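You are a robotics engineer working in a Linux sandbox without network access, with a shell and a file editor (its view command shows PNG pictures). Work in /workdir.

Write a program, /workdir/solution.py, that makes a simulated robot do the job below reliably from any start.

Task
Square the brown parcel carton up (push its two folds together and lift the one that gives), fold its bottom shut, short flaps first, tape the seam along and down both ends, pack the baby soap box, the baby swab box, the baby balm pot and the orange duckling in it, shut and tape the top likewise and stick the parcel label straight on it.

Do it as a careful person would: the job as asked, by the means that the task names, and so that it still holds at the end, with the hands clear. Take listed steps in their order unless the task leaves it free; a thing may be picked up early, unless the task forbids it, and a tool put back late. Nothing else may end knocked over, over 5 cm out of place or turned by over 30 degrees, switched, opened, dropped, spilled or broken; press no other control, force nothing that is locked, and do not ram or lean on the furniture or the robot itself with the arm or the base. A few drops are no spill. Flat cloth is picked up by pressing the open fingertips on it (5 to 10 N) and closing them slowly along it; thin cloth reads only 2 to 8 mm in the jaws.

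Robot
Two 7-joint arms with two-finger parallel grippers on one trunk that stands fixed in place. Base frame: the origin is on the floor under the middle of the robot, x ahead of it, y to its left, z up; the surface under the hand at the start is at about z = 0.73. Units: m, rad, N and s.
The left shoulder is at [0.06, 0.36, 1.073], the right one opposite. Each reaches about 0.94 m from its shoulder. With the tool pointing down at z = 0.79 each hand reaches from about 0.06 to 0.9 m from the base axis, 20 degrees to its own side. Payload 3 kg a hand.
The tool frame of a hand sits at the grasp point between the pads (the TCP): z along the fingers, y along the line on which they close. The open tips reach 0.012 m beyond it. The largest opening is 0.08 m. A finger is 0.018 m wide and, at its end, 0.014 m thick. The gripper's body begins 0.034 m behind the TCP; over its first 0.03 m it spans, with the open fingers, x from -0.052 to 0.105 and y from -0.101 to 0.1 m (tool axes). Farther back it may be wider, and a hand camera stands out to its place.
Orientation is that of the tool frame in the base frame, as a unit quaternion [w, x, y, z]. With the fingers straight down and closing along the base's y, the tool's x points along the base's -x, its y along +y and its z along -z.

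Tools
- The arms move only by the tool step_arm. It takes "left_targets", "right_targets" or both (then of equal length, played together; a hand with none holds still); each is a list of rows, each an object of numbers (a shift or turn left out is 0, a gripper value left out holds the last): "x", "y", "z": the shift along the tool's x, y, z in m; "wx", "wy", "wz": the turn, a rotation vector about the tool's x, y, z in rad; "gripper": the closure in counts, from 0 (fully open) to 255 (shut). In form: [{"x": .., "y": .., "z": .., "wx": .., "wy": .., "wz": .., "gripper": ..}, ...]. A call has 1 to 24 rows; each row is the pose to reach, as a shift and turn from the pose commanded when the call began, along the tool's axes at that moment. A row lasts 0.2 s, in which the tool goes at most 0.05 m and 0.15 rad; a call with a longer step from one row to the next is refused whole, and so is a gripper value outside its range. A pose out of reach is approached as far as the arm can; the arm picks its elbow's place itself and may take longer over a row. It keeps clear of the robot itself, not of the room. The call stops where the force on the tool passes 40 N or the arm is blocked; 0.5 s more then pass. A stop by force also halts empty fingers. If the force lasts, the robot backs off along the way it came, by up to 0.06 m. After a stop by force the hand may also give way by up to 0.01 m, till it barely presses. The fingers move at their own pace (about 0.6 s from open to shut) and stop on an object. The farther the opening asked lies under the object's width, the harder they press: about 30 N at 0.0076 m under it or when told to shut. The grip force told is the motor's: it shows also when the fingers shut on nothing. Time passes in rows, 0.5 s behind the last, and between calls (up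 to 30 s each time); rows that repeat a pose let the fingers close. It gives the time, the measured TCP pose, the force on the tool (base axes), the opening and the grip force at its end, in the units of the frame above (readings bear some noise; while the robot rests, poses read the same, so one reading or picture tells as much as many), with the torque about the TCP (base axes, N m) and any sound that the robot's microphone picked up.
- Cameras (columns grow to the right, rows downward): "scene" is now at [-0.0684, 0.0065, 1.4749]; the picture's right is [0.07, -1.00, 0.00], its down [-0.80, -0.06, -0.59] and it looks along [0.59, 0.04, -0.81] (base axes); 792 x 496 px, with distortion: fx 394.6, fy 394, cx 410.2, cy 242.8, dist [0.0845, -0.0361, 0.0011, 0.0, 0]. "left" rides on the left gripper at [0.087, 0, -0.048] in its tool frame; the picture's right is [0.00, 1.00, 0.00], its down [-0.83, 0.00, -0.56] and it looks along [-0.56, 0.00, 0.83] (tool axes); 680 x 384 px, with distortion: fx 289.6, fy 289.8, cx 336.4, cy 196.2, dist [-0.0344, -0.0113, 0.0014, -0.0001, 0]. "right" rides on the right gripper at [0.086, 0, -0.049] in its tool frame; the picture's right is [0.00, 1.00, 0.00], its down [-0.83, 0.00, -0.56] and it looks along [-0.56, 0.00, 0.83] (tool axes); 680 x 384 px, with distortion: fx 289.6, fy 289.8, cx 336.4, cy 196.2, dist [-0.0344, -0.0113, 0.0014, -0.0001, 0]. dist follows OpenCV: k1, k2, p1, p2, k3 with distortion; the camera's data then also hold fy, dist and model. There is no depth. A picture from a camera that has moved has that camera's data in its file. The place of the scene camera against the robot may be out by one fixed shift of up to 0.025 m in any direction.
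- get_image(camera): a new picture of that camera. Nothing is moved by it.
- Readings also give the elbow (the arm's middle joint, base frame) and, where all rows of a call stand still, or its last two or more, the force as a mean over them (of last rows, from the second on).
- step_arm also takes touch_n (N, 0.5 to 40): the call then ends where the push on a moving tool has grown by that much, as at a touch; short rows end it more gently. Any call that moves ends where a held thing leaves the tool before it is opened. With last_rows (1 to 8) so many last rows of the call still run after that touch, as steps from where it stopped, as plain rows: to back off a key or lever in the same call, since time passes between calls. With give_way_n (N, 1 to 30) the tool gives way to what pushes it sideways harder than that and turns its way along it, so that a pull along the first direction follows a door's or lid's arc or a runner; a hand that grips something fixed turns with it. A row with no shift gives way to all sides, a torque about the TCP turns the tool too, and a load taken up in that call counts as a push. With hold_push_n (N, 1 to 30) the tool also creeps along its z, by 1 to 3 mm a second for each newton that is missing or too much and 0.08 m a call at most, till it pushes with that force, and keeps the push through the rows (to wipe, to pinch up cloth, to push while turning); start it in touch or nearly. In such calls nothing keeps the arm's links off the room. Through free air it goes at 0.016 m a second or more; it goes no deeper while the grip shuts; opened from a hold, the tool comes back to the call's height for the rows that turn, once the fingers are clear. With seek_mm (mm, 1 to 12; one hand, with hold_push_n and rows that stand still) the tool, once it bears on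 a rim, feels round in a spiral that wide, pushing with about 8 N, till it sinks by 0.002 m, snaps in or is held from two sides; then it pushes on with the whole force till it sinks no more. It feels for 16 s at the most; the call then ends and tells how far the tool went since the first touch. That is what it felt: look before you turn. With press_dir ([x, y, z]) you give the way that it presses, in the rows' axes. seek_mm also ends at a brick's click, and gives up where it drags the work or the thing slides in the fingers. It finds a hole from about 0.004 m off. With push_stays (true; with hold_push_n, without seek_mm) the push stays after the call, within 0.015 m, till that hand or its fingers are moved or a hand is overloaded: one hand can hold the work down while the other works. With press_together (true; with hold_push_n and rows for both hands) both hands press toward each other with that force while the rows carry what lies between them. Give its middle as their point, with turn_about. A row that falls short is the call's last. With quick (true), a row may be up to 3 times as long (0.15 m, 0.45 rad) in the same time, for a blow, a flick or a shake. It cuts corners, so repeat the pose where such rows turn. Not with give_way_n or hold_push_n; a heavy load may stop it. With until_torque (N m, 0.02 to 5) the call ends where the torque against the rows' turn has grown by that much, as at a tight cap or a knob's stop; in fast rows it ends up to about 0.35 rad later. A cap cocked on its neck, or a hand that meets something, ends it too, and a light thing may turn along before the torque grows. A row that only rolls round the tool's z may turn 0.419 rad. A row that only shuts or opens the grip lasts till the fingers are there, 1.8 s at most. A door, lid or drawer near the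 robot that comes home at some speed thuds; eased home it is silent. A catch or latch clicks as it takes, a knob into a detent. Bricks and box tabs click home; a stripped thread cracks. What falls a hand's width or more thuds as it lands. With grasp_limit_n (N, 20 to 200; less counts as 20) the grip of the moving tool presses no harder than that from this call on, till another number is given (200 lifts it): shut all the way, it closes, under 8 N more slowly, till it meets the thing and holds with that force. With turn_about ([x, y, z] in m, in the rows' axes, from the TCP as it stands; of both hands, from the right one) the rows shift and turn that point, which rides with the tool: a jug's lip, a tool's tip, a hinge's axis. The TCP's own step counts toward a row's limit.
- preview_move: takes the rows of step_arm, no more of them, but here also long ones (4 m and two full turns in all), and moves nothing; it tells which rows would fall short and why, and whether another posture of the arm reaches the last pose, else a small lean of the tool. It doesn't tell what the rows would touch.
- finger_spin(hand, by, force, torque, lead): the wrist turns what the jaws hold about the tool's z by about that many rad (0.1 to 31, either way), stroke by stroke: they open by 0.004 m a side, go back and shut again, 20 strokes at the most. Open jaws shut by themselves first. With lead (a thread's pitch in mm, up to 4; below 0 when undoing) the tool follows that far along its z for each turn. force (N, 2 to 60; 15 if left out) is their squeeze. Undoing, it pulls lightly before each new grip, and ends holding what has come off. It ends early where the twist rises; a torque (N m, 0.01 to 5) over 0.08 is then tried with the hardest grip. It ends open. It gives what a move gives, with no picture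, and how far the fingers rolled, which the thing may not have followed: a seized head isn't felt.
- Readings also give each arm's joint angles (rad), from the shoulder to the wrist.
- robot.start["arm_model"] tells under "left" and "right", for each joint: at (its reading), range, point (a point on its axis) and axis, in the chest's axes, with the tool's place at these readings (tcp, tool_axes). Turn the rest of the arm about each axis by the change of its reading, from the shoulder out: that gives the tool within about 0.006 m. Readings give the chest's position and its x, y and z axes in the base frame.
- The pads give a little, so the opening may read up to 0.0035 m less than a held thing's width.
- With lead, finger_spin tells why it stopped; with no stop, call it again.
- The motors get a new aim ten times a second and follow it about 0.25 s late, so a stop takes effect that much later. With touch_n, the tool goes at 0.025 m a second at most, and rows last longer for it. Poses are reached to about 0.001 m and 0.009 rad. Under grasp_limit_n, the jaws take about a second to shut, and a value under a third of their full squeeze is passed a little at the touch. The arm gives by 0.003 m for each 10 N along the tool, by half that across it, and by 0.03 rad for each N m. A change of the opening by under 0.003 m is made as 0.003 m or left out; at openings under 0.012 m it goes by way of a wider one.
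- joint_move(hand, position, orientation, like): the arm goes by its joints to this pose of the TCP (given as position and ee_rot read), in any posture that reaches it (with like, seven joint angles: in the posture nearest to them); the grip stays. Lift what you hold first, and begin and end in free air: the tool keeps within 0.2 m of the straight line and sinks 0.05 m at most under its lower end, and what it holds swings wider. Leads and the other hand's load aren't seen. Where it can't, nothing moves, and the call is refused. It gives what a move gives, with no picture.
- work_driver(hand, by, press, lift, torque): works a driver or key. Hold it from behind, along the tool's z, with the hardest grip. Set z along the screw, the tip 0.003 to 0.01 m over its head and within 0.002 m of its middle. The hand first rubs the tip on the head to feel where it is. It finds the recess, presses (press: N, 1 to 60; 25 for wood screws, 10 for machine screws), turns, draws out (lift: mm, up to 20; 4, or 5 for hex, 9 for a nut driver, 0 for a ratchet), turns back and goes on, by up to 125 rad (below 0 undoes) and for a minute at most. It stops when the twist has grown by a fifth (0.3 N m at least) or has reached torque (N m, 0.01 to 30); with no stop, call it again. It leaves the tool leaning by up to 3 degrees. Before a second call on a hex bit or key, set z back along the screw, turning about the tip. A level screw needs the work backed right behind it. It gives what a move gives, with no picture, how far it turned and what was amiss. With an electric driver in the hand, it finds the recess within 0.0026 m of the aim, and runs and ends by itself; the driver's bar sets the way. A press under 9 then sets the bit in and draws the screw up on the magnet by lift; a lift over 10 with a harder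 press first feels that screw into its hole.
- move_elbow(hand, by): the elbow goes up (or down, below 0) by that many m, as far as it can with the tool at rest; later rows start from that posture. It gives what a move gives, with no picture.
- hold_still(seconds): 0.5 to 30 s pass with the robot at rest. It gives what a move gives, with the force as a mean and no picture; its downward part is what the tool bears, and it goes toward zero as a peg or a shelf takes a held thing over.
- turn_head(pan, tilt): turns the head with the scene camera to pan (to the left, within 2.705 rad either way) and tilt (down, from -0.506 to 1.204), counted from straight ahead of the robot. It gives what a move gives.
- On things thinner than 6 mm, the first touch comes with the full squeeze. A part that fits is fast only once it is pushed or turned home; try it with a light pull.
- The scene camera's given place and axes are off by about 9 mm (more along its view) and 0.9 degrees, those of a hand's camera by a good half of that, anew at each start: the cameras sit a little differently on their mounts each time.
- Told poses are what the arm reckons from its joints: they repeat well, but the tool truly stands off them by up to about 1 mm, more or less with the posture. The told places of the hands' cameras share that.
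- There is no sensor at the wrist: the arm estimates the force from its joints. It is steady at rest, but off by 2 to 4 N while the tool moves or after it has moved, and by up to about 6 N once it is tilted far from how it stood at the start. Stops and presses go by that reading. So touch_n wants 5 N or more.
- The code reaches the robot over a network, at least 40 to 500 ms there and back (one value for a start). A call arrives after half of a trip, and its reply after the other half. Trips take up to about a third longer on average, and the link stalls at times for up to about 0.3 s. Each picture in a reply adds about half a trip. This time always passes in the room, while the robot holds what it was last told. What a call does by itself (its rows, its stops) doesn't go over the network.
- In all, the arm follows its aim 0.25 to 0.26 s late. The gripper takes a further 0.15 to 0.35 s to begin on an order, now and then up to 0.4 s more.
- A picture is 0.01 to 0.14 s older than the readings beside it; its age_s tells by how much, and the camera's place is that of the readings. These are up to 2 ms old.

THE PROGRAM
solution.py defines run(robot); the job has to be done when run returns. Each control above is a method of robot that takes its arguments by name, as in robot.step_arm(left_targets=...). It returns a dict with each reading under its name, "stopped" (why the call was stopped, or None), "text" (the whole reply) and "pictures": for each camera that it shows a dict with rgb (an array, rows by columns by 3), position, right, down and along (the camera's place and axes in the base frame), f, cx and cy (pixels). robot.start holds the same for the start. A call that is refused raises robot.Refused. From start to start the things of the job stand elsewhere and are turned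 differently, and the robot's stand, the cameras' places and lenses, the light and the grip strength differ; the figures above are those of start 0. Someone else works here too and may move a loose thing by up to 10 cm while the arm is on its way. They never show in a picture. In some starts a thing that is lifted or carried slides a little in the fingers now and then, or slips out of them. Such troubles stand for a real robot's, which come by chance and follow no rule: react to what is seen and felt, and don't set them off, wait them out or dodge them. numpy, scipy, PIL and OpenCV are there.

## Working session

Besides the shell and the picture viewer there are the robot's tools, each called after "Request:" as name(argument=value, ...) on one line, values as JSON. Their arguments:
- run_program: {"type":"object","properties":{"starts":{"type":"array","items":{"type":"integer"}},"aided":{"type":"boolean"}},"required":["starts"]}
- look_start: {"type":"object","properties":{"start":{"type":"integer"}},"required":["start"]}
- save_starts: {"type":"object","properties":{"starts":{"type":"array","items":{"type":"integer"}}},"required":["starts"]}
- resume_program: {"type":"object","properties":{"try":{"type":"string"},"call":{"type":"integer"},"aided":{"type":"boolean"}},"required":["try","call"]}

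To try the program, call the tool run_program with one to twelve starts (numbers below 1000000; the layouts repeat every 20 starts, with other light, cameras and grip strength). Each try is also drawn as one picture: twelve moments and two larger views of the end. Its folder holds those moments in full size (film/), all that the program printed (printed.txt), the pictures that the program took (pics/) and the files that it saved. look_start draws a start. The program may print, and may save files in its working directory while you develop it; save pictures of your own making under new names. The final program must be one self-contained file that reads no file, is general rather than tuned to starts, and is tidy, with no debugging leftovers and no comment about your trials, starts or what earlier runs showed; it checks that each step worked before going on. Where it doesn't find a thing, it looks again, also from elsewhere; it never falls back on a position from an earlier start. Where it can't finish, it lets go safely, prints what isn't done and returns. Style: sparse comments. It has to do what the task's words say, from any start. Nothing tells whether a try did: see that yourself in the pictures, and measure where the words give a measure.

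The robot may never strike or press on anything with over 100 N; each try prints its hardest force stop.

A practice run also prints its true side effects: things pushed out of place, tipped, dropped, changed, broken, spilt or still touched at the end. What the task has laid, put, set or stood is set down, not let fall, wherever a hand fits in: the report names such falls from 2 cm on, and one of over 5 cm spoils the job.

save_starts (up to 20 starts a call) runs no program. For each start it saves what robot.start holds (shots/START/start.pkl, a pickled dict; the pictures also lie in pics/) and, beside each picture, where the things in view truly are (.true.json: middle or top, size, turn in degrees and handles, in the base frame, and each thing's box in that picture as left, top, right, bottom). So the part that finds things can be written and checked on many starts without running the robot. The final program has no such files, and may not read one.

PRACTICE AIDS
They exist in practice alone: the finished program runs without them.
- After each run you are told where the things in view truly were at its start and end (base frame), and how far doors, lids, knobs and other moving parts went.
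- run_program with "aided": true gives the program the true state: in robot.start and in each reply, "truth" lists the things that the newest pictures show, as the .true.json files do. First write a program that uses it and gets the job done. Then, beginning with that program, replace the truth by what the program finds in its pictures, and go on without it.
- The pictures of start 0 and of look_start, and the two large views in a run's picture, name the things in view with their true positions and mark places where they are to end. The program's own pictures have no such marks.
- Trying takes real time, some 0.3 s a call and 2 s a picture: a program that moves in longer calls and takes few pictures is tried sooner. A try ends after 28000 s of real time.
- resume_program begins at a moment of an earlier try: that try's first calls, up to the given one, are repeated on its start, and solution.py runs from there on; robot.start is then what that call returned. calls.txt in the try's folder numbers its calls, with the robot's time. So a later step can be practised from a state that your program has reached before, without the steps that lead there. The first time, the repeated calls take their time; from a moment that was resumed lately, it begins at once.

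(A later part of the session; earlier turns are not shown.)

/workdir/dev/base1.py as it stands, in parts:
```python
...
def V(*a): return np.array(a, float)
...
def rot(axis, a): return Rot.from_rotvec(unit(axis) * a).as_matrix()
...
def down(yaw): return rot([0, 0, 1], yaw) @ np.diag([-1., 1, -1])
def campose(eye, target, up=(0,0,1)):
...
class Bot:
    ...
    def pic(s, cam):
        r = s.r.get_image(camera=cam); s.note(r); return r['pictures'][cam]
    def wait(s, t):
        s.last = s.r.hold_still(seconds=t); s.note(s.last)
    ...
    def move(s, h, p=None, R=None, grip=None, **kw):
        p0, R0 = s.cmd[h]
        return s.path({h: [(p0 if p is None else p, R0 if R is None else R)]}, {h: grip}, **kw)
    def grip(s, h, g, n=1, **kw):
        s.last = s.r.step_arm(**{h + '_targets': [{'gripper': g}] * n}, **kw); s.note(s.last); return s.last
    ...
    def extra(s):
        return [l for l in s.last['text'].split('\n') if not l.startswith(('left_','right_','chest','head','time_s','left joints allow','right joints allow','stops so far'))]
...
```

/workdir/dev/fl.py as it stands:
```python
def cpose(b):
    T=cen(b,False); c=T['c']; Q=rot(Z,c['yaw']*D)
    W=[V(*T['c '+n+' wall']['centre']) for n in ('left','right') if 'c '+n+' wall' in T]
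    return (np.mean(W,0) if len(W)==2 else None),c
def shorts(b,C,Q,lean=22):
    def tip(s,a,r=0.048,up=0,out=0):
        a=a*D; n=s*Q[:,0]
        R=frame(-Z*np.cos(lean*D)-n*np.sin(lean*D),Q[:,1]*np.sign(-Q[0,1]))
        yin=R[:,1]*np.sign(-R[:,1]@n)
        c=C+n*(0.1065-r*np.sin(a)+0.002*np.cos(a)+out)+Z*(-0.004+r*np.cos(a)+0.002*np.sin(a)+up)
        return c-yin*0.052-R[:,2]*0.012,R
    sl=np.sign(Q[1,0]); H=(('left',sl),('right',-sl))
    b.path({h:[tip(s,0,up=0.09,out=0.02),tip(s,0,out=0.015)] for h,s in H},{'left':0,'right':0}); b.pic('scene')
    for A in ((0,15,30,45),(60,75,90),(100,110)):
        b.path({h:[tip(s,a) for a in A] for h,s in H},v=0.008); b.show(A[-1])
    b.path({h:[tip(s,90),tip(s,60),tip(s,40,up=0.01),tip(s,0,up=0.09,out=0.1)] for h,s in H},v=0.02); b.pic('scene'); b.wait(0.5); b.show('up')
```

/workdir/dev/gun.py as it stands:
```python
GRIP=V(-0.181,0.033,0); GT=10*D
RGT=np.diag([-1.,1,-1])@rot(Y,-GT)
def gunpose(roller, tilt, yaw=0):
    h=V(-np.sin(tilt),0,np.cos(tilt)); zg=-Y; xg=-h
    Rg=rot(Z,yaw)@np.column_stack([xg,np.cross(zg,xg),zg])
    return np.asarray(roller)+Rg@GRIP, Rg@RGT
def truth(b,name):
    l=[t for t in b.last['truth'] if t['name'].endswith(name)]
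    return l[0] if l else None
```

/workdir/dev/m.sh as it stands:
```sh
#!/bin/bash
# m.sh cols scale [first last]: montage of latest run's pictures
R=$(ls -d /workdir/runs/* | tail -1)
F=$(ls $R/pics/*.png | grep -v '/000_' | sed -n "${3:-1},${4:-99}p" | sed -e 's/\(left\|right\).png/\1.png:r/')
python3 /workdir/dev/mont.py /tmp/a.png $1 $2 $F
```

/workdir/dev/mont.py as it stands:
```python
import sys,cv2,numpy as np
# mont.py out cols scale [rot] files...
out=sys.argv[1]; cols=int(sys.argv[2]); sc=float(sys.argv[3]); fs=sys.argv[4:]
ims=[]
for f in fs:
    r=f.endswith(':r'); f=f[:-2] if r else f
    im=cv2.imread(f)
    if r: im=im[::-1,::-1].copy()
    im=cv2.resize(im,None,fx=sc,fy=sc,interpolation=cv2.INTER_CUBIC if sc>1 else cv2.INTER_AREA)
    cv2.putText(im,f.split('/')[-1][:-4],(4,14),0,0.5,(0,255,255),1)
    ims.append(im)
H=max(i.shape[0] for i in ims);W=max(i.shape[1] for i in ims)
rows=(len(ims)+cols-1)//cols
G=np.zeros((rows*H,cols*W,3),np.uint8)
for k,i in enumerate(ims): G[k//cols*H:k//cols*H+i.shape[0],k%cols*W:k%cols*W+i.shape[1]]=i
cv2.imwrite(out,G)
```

Request:
resume_program(try="030_start19", call=113, aided=true)

```text
start 19: the program ran to its end; ended at 242 s after 27 calls; force stops 0; side effects: pc carton back bottom is still touched; pc carton front bottom is still touched; pc gun is still touched; picture: runs/031_start19/film.png
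truly, at the start (base frame, m): brown parcel carton middle [0.496, -0.112, 0.732], turned 0.0 degrees; baby soap box middle [0.394, 0.339, 0.754], turned 5.0 degrees; brown parcel carton inside top [0.496, -0.162, 0.808], turned 0.0 degrees; baby swab box middle [0.516, 0.272, 0.759], turned 15.0 degrees; baby balm pot middle [0.411, 0.252, 0.758], turned -79.0 degrees; orange duckling middle [0.5, 0.359, 0.761], turned -149.0 degrees; parcel label middle [0.673, 0.147, 0.805], turned -67.0 degrees; brown parcel carton left bottom flap middle [0.466, -0.202, 0.738], turned to 0.0 degrees (shut 90.0, open 0.0); brown parcel carton left wall middle [0.465, -0.112, 0.738], turned to 2.0 degrees (shut 90.0, open 0.0); brown parcel carton front bottom flap middle [0.496, -0.206, 0.732], turned to 0.0 degrees (shut 90.0, open 0.0); brown parcel carton back bottom flap middle [0.646, -0.206, 0.741], turned to 0.0 degrees (shut 90.0, open 0.0); brown parcel carton back wall middle [0.645, -0.112, 0.741], turned to 178.0 degrees (shut 90.0, open 0.0); brown parcel carton left top flap middle [0.465, -0.022, 0.738], turned to 0.0 degrees (shut 90.0, open 0.0); gift board middle [0.457, 0.307, 0.734], turned -79.0 degrees; brown parcel carton front top flap middle [0.495, -0.018, 0.732], turned to 0.0 degrees (shut 90.0, open 0.0); blue tape gun middle [0.467, -0.401, 0.759], turned -7.0 degrees
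truly, at the end (base frame, m): brown parcel carton middle [0.476, -0.028, 0.861], turned -94.0 degrees; baby soap box middle [0.394, 0.339, 0.754], turned 5.0 degrees; brown parcel carton inside top [0.552, -0.033, 0.911], turned -94.0 degrees; baby swab box middle [0.516, 0.272, 0.759], turned 15.0 degrees; baby balm pot middle [0.411, 0.252, 0.758], turned -79.0 degrees; orange duckling middle [0.5, 0.359, 0.761], turned -149.0 degrees; parcel label middle [0.673, 0.147, 0.805], turned -67.0 degrees; brown parcel carton left bottom flap middle [0.558, 0.036, 0.913], turned to 90.0 degrees (shut 90.0, open 0.0); blue tape gun middle [0.546, -0.138, 1.076], turned -95.0 degrees; brown parcel carton left wall middle [0.56, 0.074, 0.861], turned to 90.2 degrees (shut 90.0, open 0.0); brown parcel carton back bottom flap middle [0.591, -0.035, 0.917], turned to 90.3 degrees (shut 90.0, open 0.0); brown parcel carton front bottom flap middle [0.514, -0.031, 0.917], turned to 90.3 degrees (shut 90.0, open 0.0); brown parcel carton back wall middle [0.629, -0.038, 0.861], turned to 89.8 degrees (shut 90.0, open 0.0); brown parcel carton right bottom flap middle [0.548, -0.101, 0.913], turned to 90.0 degrees (shut 90.0, open 0.0); brown parcel carton left top flap middle [0.56, 0.075, 0.771], turned to -1.3 degrees (shut 90.0, open 0.0); label feeder middle [0.696, 0.158, 0.767], turned -67.0 degrees
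truly, parts that move: brown parcel carton left bottom flap turns from 90 (shut) to 0 (open) degrees: 0 at the start, 0 to 90 on the way, 90 at the end; brown parcel carton left wall turns from 90 (shut) to 0 (open) degrees: 2 at the start, 2 to 90.2 on the way, 90.2 at the end; brown parcel carton front bottom flap turns from 90 (shut) to 0 (open) degrees: 0 at the start, 0 to 90.3 on the way, 90.3 at the end; brown parcel carton back bottom flap turns from 90 (shut) to 0 (open) degrees: 0 at the start, 0 to 90.3 on the way, 90.3 at the end; brown parcel carton back wall turns from 90 (shut) to 0 (open) degrees: 178 at the start, 89.8 to 178 on the way, 89.8 at the end; brown parcel carton left top flap turns from 90 (shut) to 0 (open) degrees: 0 at the start, -1.3 to 0 on the way, -1.3 at the end; brown parcel carton front top flap turns from 90 (shut) to 0 (open) degrees: 0 at the start, -1.5 to 0 on the way, -1.5 at the end; brown parcel carton right bottom flap turns from 90 (shut) to 0 (open) degrees: 90 at the start, 90 to 90 on the way, 90 at the end
.028, 0.861] ([0.539, -0.223, 1.005], 90)
0.124 [3.9, 1.5, -3.5] [0.01, 0.39, -0.07] 0.0221 [-0.5, -0.7, 23.0] [] [0.476, -0.028, 0.861] ([0.539, -0.219, 1.005], 90)
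0.121 [4.1, 1.6, -3.9] [-0.01, 0.34, -0.04] 0.0221 [0.0, -0.9, 22.6] [] [0.476, -0.028, 0.861] ([0.539, -0.216, 1.004], 90)
0.118 [4.0, -0.3, -3.6] [-0.33, 0.32, 0.0] 0.0221 [-0.8, -0.6, 23.2] [] [0.476, -0.028, 0.861] ([0.539, -0.214, 1.005], 90)
0.115 [2.7, -0.9, -4.3] [-0.75, 0.33, -0.09] 0.0221 [-0.4, -0.6, 22.8] [] [0.476, -0.028, 0.861] ([0.54, -0.212, 1.005], 90)
0.112 [2.8, -1.8, -2.8] [-0.85, 0.35, -0.08] 0.0221 [-0.5, -0.6, 22.9] ['heard: rip'] [0.476, -0.028, 0.861] ([0.54, -0.211, 1.005], 90)
0.109 [3.0, -3.4, -3.6] [-0.84, 0.33, 0.1] 0.0224 [-0.5, -0.4, 23.0] [] [0.476, -0.028, 0.861] ([0.54, -0.208, 1.005], 90)
-0.045 [1.9, -3.4, -4.3] [-0.75, 0.27, 0.1] 0.0224 [-0.6, -0.2, 22.9] [] [0.476, -0.028, 0.861] ([0.54, -0.208, 1.009], 90)
-0.04 [3.9, -2.5, -5.0] [-0.86, 0.25, -0.03] 0.0224 [-0.3, -0.5, 22.7] [] [0.476, -0.028, 0.861] ([0.54, -0.208, 1.015], 90)
-0.03 [3.9, -2.0, -3.5] [-0.84, 0.39, -0.08] 0.0224 [-0.5, -0.3, 23.0] ['heard: rip'] [0.476, -0.028, 0.861] ([0.54, -0.208, 1.024], 90)
-0.02 [1.6, -1.3, -4.6] [-0.73, 0.35, -0.05] 0.0224 [-0.4, -0.4, 23.0] [] [0.476, -0.028, 0.861] ([0.54, -0.208, 1.034], 90)
-0.01 [2.0, -3.3, -5.1] [-0.81, 0.28, 0.08] 0.0224 [-0.6, -0.3, 23.1] ['heard: rip'] [0.476, -0.028, 0.861] ([0.54, -0.208, 1.045], 90)
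0 [3.1, -1.7, -4.6] [-0.83, 0.33, -0.13] 0.0224 [-0.7, -0.2, 23.1] [] [0.476, -0.028, 0.861] ([0.54, -0.208, 1.055], 90)
(0.107, 0.006) [4.1, -0.6, -3.3] [-0.41, 0.27, -0.06] 0.0224 [-0.4, -0.4, 22.6] ['heard: rip'] [0.476, -0.028, 0.861] ([0.54, -0.205, 1.061], 90)
(0.1, 0.01) [3.0, -2.8, -1.3] [-0.64, 0.31, 0.02] 0.0224 [-1.0, -0.3, 23.2] [] [0.476, -0.028, 0.861] ([0.54, -0.199, 1.065], 90)
(0.09, 0.01) [3.9, -5.1, 4.1] [-0.91, 0.34, -0.06] 0.0234 [-0.4, -0.6, 23.0] [] [0.476, -0.028, 0.861] ([0.541, -0.192, 1.067], 90)
(0.08, 0.01) [3.2, -6.0, 6.3] [-1.03, 0.33, -0.06] 0.0243 [-0.3, -0.6, 22.7] [] [0.476, -0.028, 0.861] ([0.542, -0.185, 1.07], 90)
(0.06, 0.01) [2.6, -5.2, 4.8] [-1.26, 0.02, -0.1] 0.0266 [-1.0, -0.2, 22.9] [] [0.476, -0.028, 0.861] ([0.544, -0.169, 1.074], 90)
(0.04, 0.01) [3.8, -5.5, 5.8] [-1.46, 0.08, -0.11] 0.0294 [-1.1, -0.1, 22.9] [] [0.476, -0.028, 0.861] ([0.545, -0.153, 1.075], 89)
(0.02, 0.01) [4.5, -7.3, 0.4] [-1.6, -0.06, -0.06] 0.0323 [-1.5, 0.2, 23.4] [] [0.476, -0.028, 0.861] ([0.546, -0.138, 1.076], 88)
```

```bash
cd /workdir; cat $(ls -d runs/* | tail -1)/printed.txt | cut -c1-330 | head -8; bash dev/m.sh 2 1 3
```

```text
near [3.3, 1.9, -2.7] [0.0, 0.44, -0.03] 0.0221 [-0.7, -0.7, 23.1] [] [0.476, -0.028, 0.861] ([0.537, -0.245, 1.005], 90)
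0.128 [3.7, 0.9, -2.4] [0.05, 0.48, 0.01] 0.0221 [-0.5, -1.0, 23.1] [] [0.476, -0.028, 0.861] ([0.539, -0.223, 1.005], 90)
0.124 [3.9, 1.5, -3.5] [0.01, 0.39, -0.07] 0.0221 [-0.5, -0.7, 23.0] [] [0.476, -0.028, 0.861] ([0.539, -0.219, 1.005], 90)
0.121 [4.1, 1.6, -3.9] [-0.01, 0.34, -0.04] 0.0221 [0.0, -0.9, 22.6] [] [0.476, -0.028, 0.861] ([0.539, -0.216, 1.004], 90)
0.118 [4.0, -0.3, -3.6] [-0.33, 0.32, 0.0] 0.0221 [-0.8, -0.6, 23.2] [] [0.476, -0.028, 0.861] ([0.539, -0.214, 1.005], 90)
0.115 [2.7, -0.9, -4.3] [-0.75, 0.33, -0.09] 0.0221 [-0.4, -0.6, 22.8] [] [0.476, -0.028, 0.861] ([0.54, -0.212, 1.005], 90)
0.112 [2.8, -1.8, -2.8] [-0.85, 0.35, -0.08] 0.0221 [-0.5, -0.6, 22.9] ['heard: rip'] [0.476, -0.028, 0.861] ([0.54, -0.211, 1.005], 90)
0.109 [3.0, -3.4, -3.6] [-0.84, 0.33, 0.1] 0.0224 [-0.5, -0.4, 23.0] [] [0.476, -0.028, 0.861] ([0.54, -0.208, 1.005], 90)
```

View /tmp/a.png

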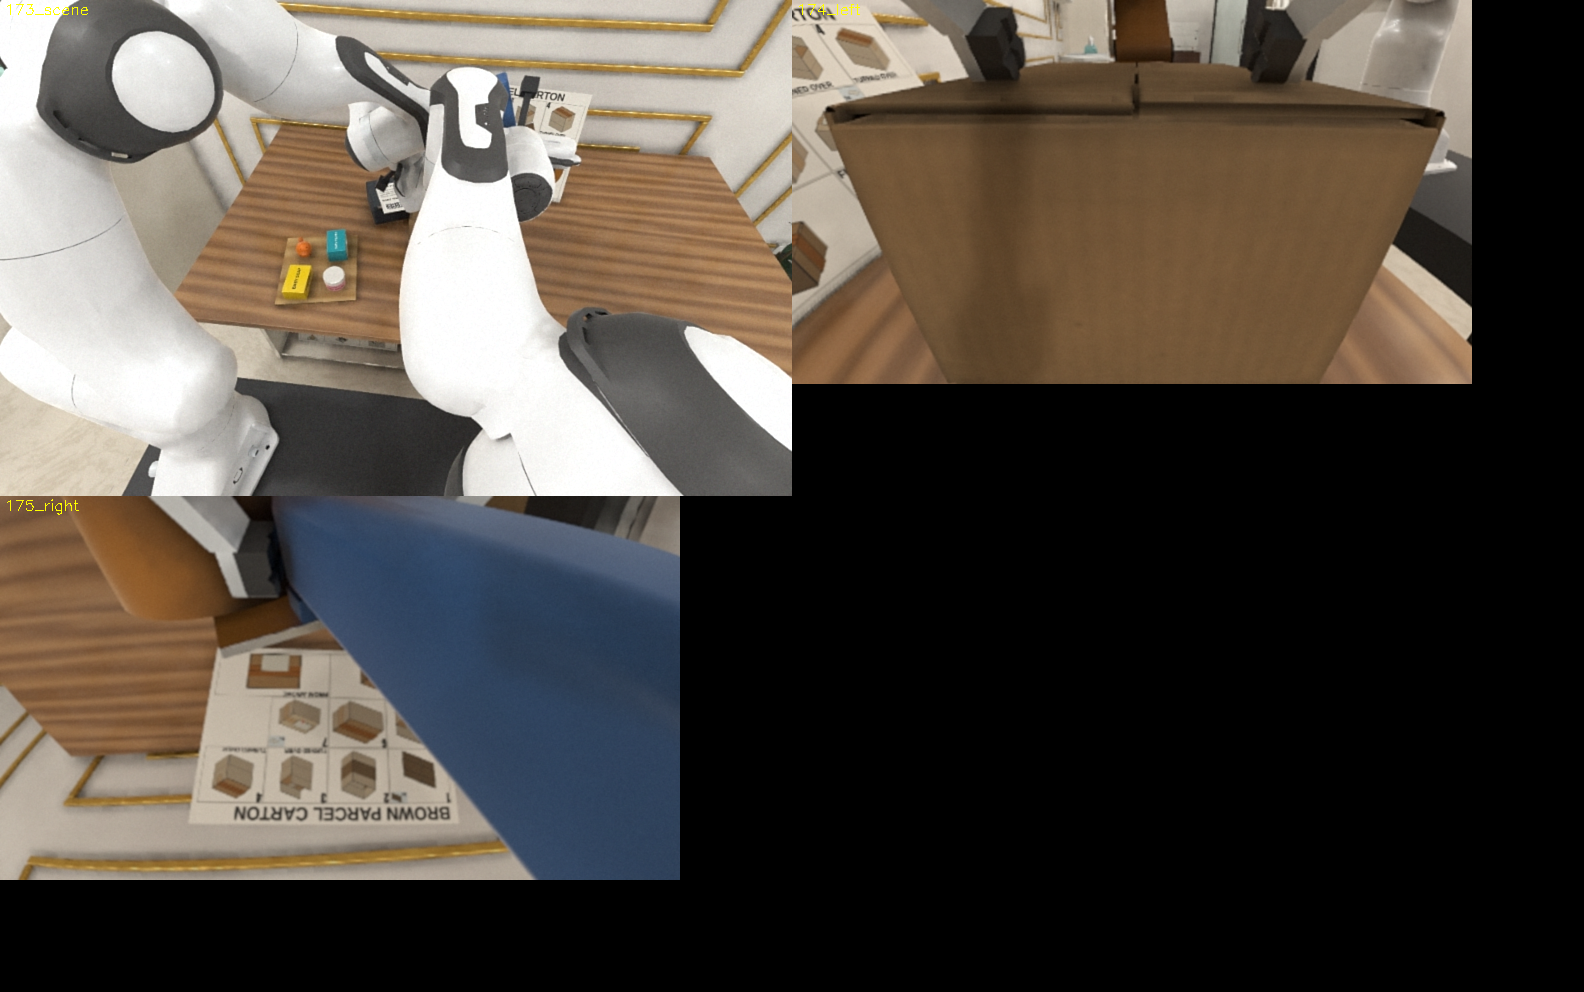

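```bash
cd /workdir; cat > dev/e14.py <<'E'
RGT=np.diag([-1.,1,-1])@rot(Y,-17*D)
def run(robot):
    b = Bot(robot); C=V(0.553,-0.033,0.9185); Q=rot(Z,-94*D); az=-94*D
    def G(x,z,t=0): return gunpose(C+Q@V(x,0,z),t*D,az)
    def sh(t): 
        g=truth(b,'gun'); c=truth(b,'carton'); f=truth(b,'front bottom flap')
        print(t,b.last['right_wrist_force'],b.last['right_wrist_torque'][0],b.last['right_opening'],b.last['left_wrist_force'],b.extra(), c and c['centre'],g and (np.round((V(*g['centre'])-b.cmd['right'][0])@b.cmd['right'][1],3)),f and f['now'])
    b.pic('scene'); b.pic('left')
    b.move('right',*G(0.15,-0.05,-5),v=0.02); b.wait(0.5); sh('near')
    for x in (0.124,0.115,0.113):
        b.move('right',*G(x,-0.05,-5),v=0.005); sh(x)
    for z in (-0.03,-0.01,0):
        b.move('right',*G(0.114,z,-5),v=0.005); sh(z)
    for x,z,t in ((0.117,0.012,-3),(0.11,0.016,0),(0.10,0.016,5),(0.098,0.0105,10),(0.09,0.0105,12),(0.08,0.0105,12),(0.06,0.0105,12),(0.04,0.0105,12),(0.03,0.0105,12)):
        b.move('right',*G(x,z,t),v=0.005); sh((x,z))
    b.pic('left')
    p,R=b.cmd['left']
    b.move('left',p+V(0,0.02,0.03),v=0.01); sh('A off')
    b.move('left',*campose(C+V(0.0,0.2,0.09),C+V(0,-0.05,0),up=(0,0,-1))); b.pic('left')
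E
cat dev/base1.py dev/sq.py dev/fl.py dev/gun.py dev/e14.py > solution.py; tail -1 runs/030_start19/calls.txt
```

```text
113 212.9 s hold_still
```

Request:
resume_program(try="030_start19", call=113, aided=true)

```text
start 19: the program ran to its end; ended at 246 s after 23 calls; force stops 1, the hardest at 49 N; side effects: pc carton front bottom is still touched; pc gun is still touched; picture: runs/032_start19/film.png
truly, at the start (base frame, m): brown parcel carton middle [0.496, -0.112, 0.732], turned 0.0 degrees; baby soap box middle [0.394, 0.339, 0.754], turned 5.0 degrees; brown parcel carton inside top [0.496, -0.162, 0.808], turned 0.0 degrees; baby swab box middle [0.516, 0.272, 0.759], turned 15.0 degrees; baby balm pot middle [0.411, 0.252, 0.758], turned -79.0 degrees; orange duckling middle [0.5, 0.359, 0.761], turned -149.0 degrees; parcel label middle [0.673, 0.147, 0.805], turned -67.0 degrees; brown parcel carton left bottom flap middle [0.466, -0.202, 0.738], turned to 0.0 degrees (shut 90.0, open 0.0); brown parcel carton left wall middle [0.465, -0.112, 0.738], turned to 2.0 degrees (shut 90.0, open 0.0); brown parcel carton front bottom flap middle [0.496, -0.206, 0.732], turned to 0.0 degrees (shut 90.0, open 0.0); brown parcel carton back bottom flap middle [0.646, -0.206, 0.741], turned to 0.0 degrees (shut 90.0, open 0.0); brown parcel carton back wall middle [0.645, -0.112, 0.741], turned to 178.0 degrees (shut 90.0, open 0.0); brown parcel carton left top flap middle [0.465, -0.022, 0.738], turned to 0.0 degrees (shut 90.0, open 0.0); gift board middle [0.457, 0.307, 0.734], turned -79.0 degrees; brown parcel carton front top flap middle [0.495, -0.018, 0.732], turned to 0.0 degrees (shut 90.0, open 0.0); blue tape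 gun middle [0.467, -0.401, 0.759], turned -7.0 degrees
truly, at the end (base frame, m): baby soap box middle [0.394, 0.339, 0.754], turned 5.0 degrees; brown parcel carton inside top [0.575, -0.025, 0.91], turned -93.0 degrees; baby swab box middle [0.516, 0.272, 0.759], turned 15.0 degrees; baby balm pot middle [0.411, 0.252, 0.758], turned -79.0 degrees; orange duckling middle [0.5, 0.359, 0.761], turned -149.0 degrees; parcel label middle [0.673, 0.147, 0.805], turned -67.0 degrees; brown parcel carton left bottom flap middle [0.579, 0.044, 0.912], turned to 89.9 degrees (shut 90.0, open 0.0); blue tape gun middle [0.546, -0.122, 1.081], turned -92.0 degrees; brown parcel carton front bottom flap middle [0.537, -0.023, 0.916], turned to 90.2 degrees (shut 90.0, open 0.0); brown parcel carton left wall middle [0.581, 0.082, 0.86], turned to 90.2 degrees (shut 90.0, open 0.0); brown parcel carton back bottom flap middle [0.614, -0.027, 0.921], turned to 81.9 degrees (shut 90.0, open 0.0); brown parcel carton right bottom flap middle [0.572, -0.093, 0.912], turned to 89.9 degrees (shut 90.0, open 0.0); brown parcel carton back wall middle [0.652, -0.029, 0.86], turned to 89.8 degrees (shut 90.0, open 0.0); brown parcel carton left top flap middle [0.58, 0.081, 0.77], turned to 1.3 degrees (shut 90.0, open 0.0); brown parcel carton front top flap middle [0.491, -0.021, 0.768], turned to -9.9 degrees (shut 90.0, open 0.0); label feeder middle [0.696, 0.158, 0.767], turned -67.0 degrees
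truly, parts that move: brown parcel carton left bottom flap turns from 90 (shut) to 0 (open) degrees: 0 at the start, 0 to 90 on the way, 89.9 at the end; brown parcel carton left wall turns from 90 (shut) to 0 (open) degrees: 2 at the start, 2 to 90.2 on the way, 90.2 at the end; brown parcel carton front bottom flap turns from 90 (shut) to 0 (open) degrees: 0 at the start, 0 to 90.3 on the way, 90.2 at the end; brown parcel carton back bottom flap turns from 90 (shut) to 0 (open) degrees: 0 at the start, 0 to 90.3 on the way, 81.9 at the end; brown parcel carton back wall turns from 90 (shut) to 0 (open) degrees: 178 at the start, 89.8 to 178 on the way, 89.8 at the end; brown parcel carton left top flap turns from 90 (shut) to 0 (open) degrees: 0 at the start, -1.3 to 1.3 on the way, 1.3 at the end; brown parcel carton front top flap turns from 90 (shut) to 0 (open) degrees: 0 at the start, -13.6 to 0 on the way, -9.9 at the end; brown parcel carton right bottom flap turns from 90 (shut) to 0 (open) degrees: 90 at the start, 89.9 to 90 on the way, 89.9 at the end
[2.6, -2.5, -3.4] -0.61 0.0221 [-0.5, -0.5, 22.9] [] [0.476, -0.028, 0.861] [-0.039  0.02   0.011] 90.3
(0.117, 0.012) [5.1, 1.0, -4.8] -0.01 0.0221 [-0.7, -0.6, 23.0] [] [0.476, -0.028, 0.861] [-0.039  0.017  0.011] 90.3
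(0.11, 0.016) [2.3, 1.6, -3.9] -0.04 0.0221 [-0.5, 0.1, 23.1] [] [0.476, -0.028, 0.861] [-0.039  0.017  0.011] 90.3
(0.1, 0.016) [4.1, 2.2, -3.3] -0.1 0.0221 [-0.7, -0.6, 23.4] [] [0.476, -0.028, 0.861] [-0.039  0.018  0.011] 90.3
(0.098, 0.0105) [4.0, 1.0, 4.9] 0.16 0.0221 [-0.7, -0.7, 23.1] ['heard: snap, rip'] [0.476, -0.028, 0.861] [-0.036  0.018  0.01 ] 90.3
(0.09, 0.0105) [3.3, 1.2, 5.4] -0.15 0.0221 [-1.3, -0.2, 23.9] [] [0.476, -0.028, 0.861] [-0.037  0.018  0.01 ] 90.3
(0.08, 0.0105) [3.8, -0.4, 4.2] -0.17 0.0221 [-0.8, -0.7, 23.2] ['heard: rip'] [0.476, -0.028, 0.861] [-0.036  0.019  0.01 ] 90.3
  !short right 0.011 [-1.023, -0.984, 1.609, 2.121, 2.548, -0.223, 1.51] ['right hand out of reach, approached as far as the arm can: row 3 (row 3: the arm would meet the other arm; short by 0.004 m and 0.0 rad)']
(0.06, 0.0105) [3.1, 0.7, 3.9] -0.16 0.0221 [-0.5, -0.7, 22.9] ['right hand out of reach, approached as far as the arm can: row 3 (row 3: the arm would meet the other arm; short by 0.004 m and 0.0 rad)'] [0.476, -0.028, 0.861] [-0.039  0.018  0.012] 90.3
  !short right 0.031 [-1.023, -0.986, 1.609, 2.121, 2.548, -0.223, 1.51] ['right hand out of reach, approached as far as the arm can: row 1 (row 1: the arm would meet the other arm; short by 0.004 m and 0.0 rad)']
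(0.04, 0.0105) [3.1, 0.8, 4.0] -0.16 0.0221 [-0.5, -0.7, 22.9] ['right hand out of reach, approached as far as the arm can: row 1 (row 1: the arm would meet the other arm; short by 0.004 m and 0.0 rad)'] [0.476, -0.028, 0.861] [-0.039  0.018  0.012] 90.3
  !short right 0.041 [-1.023, -0.986, 1.609, 2.121, 2.548, -0.223, 1.51] ['right hand out of reach, approached as far as the arm can: row 1 (row 1: the arm would meet the other arm; short by 0.005 m and 0.0 rad)']
(0.03, 0.0105) [3.0, 0.7, 4.0] -0.17 0.0221 [-0.5, -0.7, 22.9] ['right hand out of reach, approached as far as the arm can: row 1 (row 1: the arm would meet the other arm; short by 0.005 m and 0.0 rad)'] [0.476, -0.028, 0.861] [-0.039  0.018  0.012] 90.3
  !short left 0.013 [0.112, 0.213, 0.361, 2.206, 0.712, 0.651, -1.733] []
A off [3.1, 1.8, 4.0] 0.1 0.0221 [0.1, -0.3, -2.4] [] [0.474, -0.025, 0.861] [-0.039  0.016  0.011] 90.3
  stop: stopped in row 10 (left hand): the force on the tool passed its limit
```

```bash
cd /workdir; cat $(ls -d runs/* | tail -1)/printed.txt | cut -c1-330 | head -8; bash dev/m.sh 2 1 3
```

```text
near [3.1, 1.8, -3.2] -0.02 0.0221 [-0.4, -0.8, 23.0] [] [0.476, -0.028, 0.861] [-0.038  0.017  0.011] 90.3
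0.124 [2.1, 1.3, -3.1] 0.01 0.0221 [-0.8, -0.5, 23.4] [] [0.476, -0.028, 0.861] [-0.039  0.017  0.011] 90.3
0.115 [2.4, -1.9, -3.7] -0.57 0.0221 [-0.5, -0.8, 23.0] ['heard: rip'] [0.476, -0.028, 0.861] [-0.038  0.02   0.01 ] 90.3
0.113 [3.1, -2.8, -1.9] -0.66 0.0221 [-0.6, -0.5, 23.0] [] [0.476, -0.028, 0.861] [-0.039  0.02   0.01 ] 90.3
-0.03 [3.0, -0.5, -4.2] -0.66 0.0221 [-0.7, -0.3, 23.0] [] [0.476, -0.028, 0.861] [-0.039  0.02   0.011] 90.3
-0.01 [3.4, -1.0, -5.5] -0.66 0.0221 [-0.5, -0.3, 22.7] [] [0.476, -0.028, 0.861] [-0.039  0.02   0.01 ] 90.3
0 [2.6, -2.5, -3.4] -0.61 0.0221 [-0.5, -0.5, 22.9] [] [0.476, -0.028, 0.861] [-0.039  0.02   0.011] 90.3
(0.117, 0.012) [5.1, 1.0, -4.8] -0.01 0.0221 [-0.7, -0.6, 23.0] [] [0.476, -0.028, 0.861] [-0.039  0.017  0.011] 90.3
```

View /tmp/a.png

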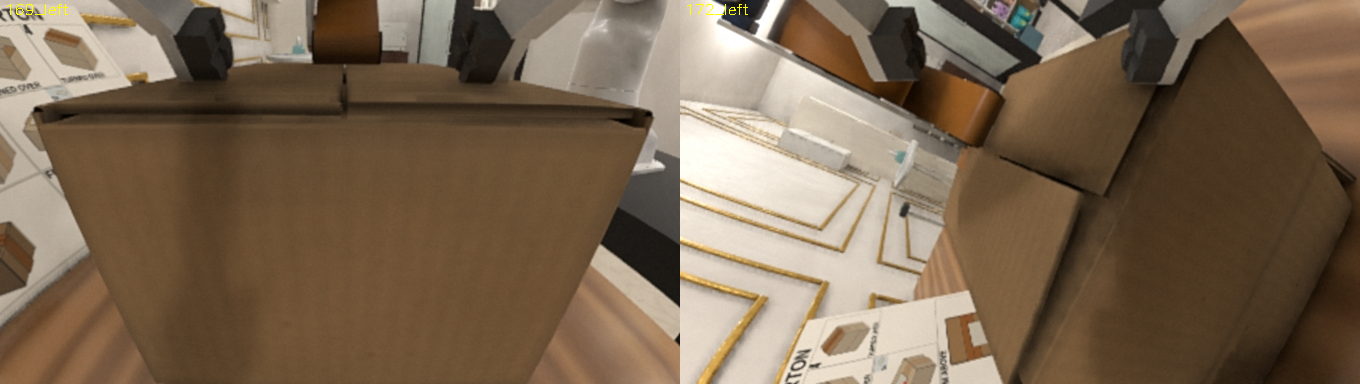

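```bash
cd /workdir; cat >> dev/gun.py <<'E'
def putgun(b):
    c=V(0.467,-0.401,0.759); Rg=rot(Z,-7*D); roller=c+Rg@V(0.141,-0.05,0)
    p=roller+Rg@GRIP; R=Rg@RGT
    b.move('right',p+V(0,0,0.2),R,v=0.02,w=0.1); b.move('right',p+V(0,0,0.002),v=0.02); b.grip('right',100,2); b.move('right',p+V(0,0,0.2))
def look(b,h,eye,tg):
    p,R=campose(eye,tg); b.move(h,p,R); b.pic(h)
E
cat > dev/e15.py <<'E'
RGT=np.diag([-1.,1,-1])@rot(Y,-17*D)
def run(robot):
    b = Bot(robot); C=V(0.553,-0.033,0.9185); Q=rot(Z,-94*D); az=-94*D
    p,R=b.cmd['right']
    for d in (0.005,0.01,0.02,0.03,0.05,0.08):
        b.move('right',p+V(0,0,d),v=0.01); print(d,b.last['right_wrist_force'],b.extra())
    b.move('right',p+V(0,-0.1,0.1),v=0.01); print(d,b.last['right_wrist_force'],b.extra()); b.pic('scene')
    putgun(b); b.pic('scene')
    b.move('right',None,down(60*D))
    look(b,'right',C+V(0,-0.25,0.08),C+V(0,-0.1,0))
E
cat dev/base1.py dev/sq.py dev/fl.py dev/gun.py dev/e15.py > solution.py; tail -7 runs/032_start19/calls.txt
```

```text
130 236.3 s step_arm
131 237.3 s step_arm
132 238.3 s step_arm
133 238.6 s get_image
134 240.3 s step_arm
135 245.5 s step_arm
136 245.8 s get_image
```

Request:
resume_program(try="032_start19", call=132, aided=true)

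```text
start 19: the program ran to its end; ended at 271 s after 17 calls; force stops 0; side effects: pc carton back bottom is still touched; pc carton front bottom is still touched; picture: runs/033_start19/film.png
truly, at the start (base frame, m): brown parcel carton middle [0.496, -0.112, 0.732], turned 0.0 degrees; baby soap box middle [0.394, 0.339, 0.754], turned 5.0 degrees; brown parcel carton inside top [0.496, -0.162, 0.808], turned 0.0 degrees; baby swab box middle [0.516, 0.272, 0.759], turned 15.0 degrees; baby balm pot middle [0.411, 0.252, 0.758], turned -79.0 degrees; orange duckling middle [0.5, 0.359, 0.761], turned -149.0 degrees; parcel label middle [0.673, 0.147, 0.805], turned -67.0 degrees; brown parcel carton left bottom flap middle [0.466, -0.202, 0.738], turned to 0.0 degrees (shut 90.0, open 0.0); brown parcel carton left wall middle [0.465, -0.112, 0.738], turned to 2.0 degrees (shut 90.0, open 0.0); brown parcel carton front bottom flap middle [0.496, -0.206, 0.732], turned to 0.0 degrees (shut 90.0, open 0.0); brown parcel carton back bottom flap middle [0.646, -0.206, 0.741], turned to 0.0 degrees (shut 90.0, open 0.0); brown parcel carton back wall middle [0.645, -0.112, 0.741], turned to 178.0 degrees (shut 90.0, open 0.0); brown parcel carton left top flap middle [0.465, -0.022, 0.738], turned to 0.0 degrees (shut 90.0, open 0.0); gift board middle [0.457, 0.307, 0.734], turned -79.0 degrees; brown parcel carton front top flap middle [0.495, -0.018, 0.732], turned to 0.0 degrees (shut 90.0, open 0.0); blue tape gun middle [0.467, -0.401, 0.759], turned -7.0 degrees
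truly, at the end (base frame, m): brown parcel carton middle [0.476, -0.028, 0.861], turned -94.0 degrees; baby soap box middle [0.394, 0.339, 0.754], turned 5.0 degrees; brown parcel carton inside top [0.553, -0.033, 0.911], turned -94.0 degrees; baby swab box middle [0.516, 0.272, 0.759], turned 15.0 degrees; baby balm pot middle [0.411, 0.252, 0.758], turned -79.0 degrees; orange duckling middle [0.5, 0.359, 0.761], turned -149.0 degrees; parcel label middle [0.673, 0.147, 0.805], turned -67.0 degrees; brown parcel carton left bottom flap middle [0.558, 0.036, 0.913], turned to 90.0 degrees (shut 90.0, open 0.0); brown parcel carton left wall middle [0.56, 0.074, 0.861], turned to 90.2 degrees (shut 90.0, open 0.0); brown parcel carton back bottom flap middle [0.591, -0.035, 0.917], turned to 90.3 degrees (shut 90.0, open 0.0); brown parcel carton front bottom flap middle [0.514, -0.031, 0.917], turned to 90.3 degrees (shut 90.0, open 0.0); brown parcel carton right bottom flap middle [0.548, -0.101, 0.913], turned to 90.0 degrees (shut 90.0, open 0.0); brown parcel carton back wall middle [0.629, -0.038, 0.861], turned to 89.8 degrees (shut 90.0, open 0.0); brown parcel carton right wall middle [0.546, -0.14, 0.861], turned to 90.2 degrees (shut 90.0, open 0.0); brown parcel carton left top flap middle [0.56, 0.074, 0.771], turned to -1.3 degrees (shut 90.0, open 0.0); brown parcel carton back top flap middle [0.627, -0.038, 0.768], turned to 3.6 degrees (shut 90.0, open 0.0)
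truly, parts that move: brown parcel carton left bottom flap turns from 90 (shut) to 0 (open) degrees: 0 at the start, 0 to 90 on the way, 90 at the end; brown parcel carton left wall turns from 90 (shut) to 0 (open) degrees: 2 at the start, 2 to 90.2 on the way, 90.2 at the end; brown parcel carton front bottom flap turns from 90 (shut) to 0 (open) degrees: 0 at the start, 0 to 90.3 on the way, 90.3 at the end; brown parcel carton back bottom flap turns from 90 (shut) to 0 (open) degrees: 0 at the start, 0 to 90.3 on the way, 90.3 at the end; brown parcel carton back wall turns from 90 (shut) to 0 (open) degrees: 178 at the start, 89.8 to 178 on the way, 89.8 at the end; brown parcel carton left top flap turns from 90 (shut) to 0 (open) degrees: 0 at the start, -1.3 to 0 on the way, -1.3 at the end; brown parcel carton front top flap turns from 90 (shut) to 0 (open) degrees: 0 at the start, -1.4 to 0 on the way, -1.4 at the end; brown parcel carton right bottom flap turns from 90 (shut) to 0 (open) degrees: 90 at the start, 90 to 90 on the way, 90 at the end
0.005 [2.1, 1.5, -5.2] []
  !short right 0.008 [-1.021, -0.983, 1.606, 2.117, 2.552, -0.223, 1.511] ['right hand out of reach, approached as far as the arm can: row 1 (row 1: the arm would meet the other arm; short by 0.005 m and 0.0 rad)']
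0.01 [2.3, 1.2, -5.7] ['right hand out of reach, approached as far as the arm can: row 1 (row 1: the arm would meet the other arm; short by 0.005 m and 0.0 rad)']
  !short right 0.018 [-1.021, -0.983, 1.606, 2.117, 2.552, -0.223, 1.511] ['right hand out of reach, approached as far as the arm can: row 1 (row 1: the arm would meet the other arm; short by 0.009 m and 0.0 rad)']
0.02 [2.2, 1.1, -5.7] ['right hand out of reach, approached as far as the arm can: row 1 (row 1: the arm would meet the other arm; short by 0.009 m and 0.0 rad)']
  !short right 0.028 [-1.021, -0.983, 1.606, 2.117, 2.552, -0.223, 1.511] ['right hand out of reach, approached as far as the arm can: row 1 (row 1: the arm would meet the other arm; short by 0.009 m and 0.0 rad)']
0.03 [2.2, 1.1, -5.7] ['right hand out of reach, approached as far as the arm can: row 1 (row 1: the arm would meet the other arm; short by 0.009 m and 0.0 rad)']
  !short right 0.048 [-1.021, -0.983, 1.606, 2.117, 2.552, -0.223, 1.511] ['right hand out of reach, approached as far as the arm can: row 1 (row 1: the arm would meet the other arm; short by 0.01 m and 0.0 rad)']
0.05 [2.2, 1.1, -5.6] ['right hand out of reach, approached as far as the arm can: row 1 (row 1: the arm would meet the other arm; short by 0.01 m and 0.0 rad)']
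  !short right 0.078 [-1.021, -0.983, 1.606, 2.117, 2.552, -0.223, 1.511] ['right hand out of reach, approached as far as the arm can: row 1 (row 1: the arm would meet the other arm; short by 0.01 m and 0.0 rad)']
0.08 [2.3, 1.1, -5.6] ['right hand out of reach, approached as far as the arm can: row 1 (row 1: the arm would meet the other arm; short by 0.01 m and 0.0 rad)']
0.08 [3.7, 2.8, -4.9] ['heard: snap']
```

```bash
cd /workdir; bash dev/m.sh 2 1
```

```text
(no output)
```

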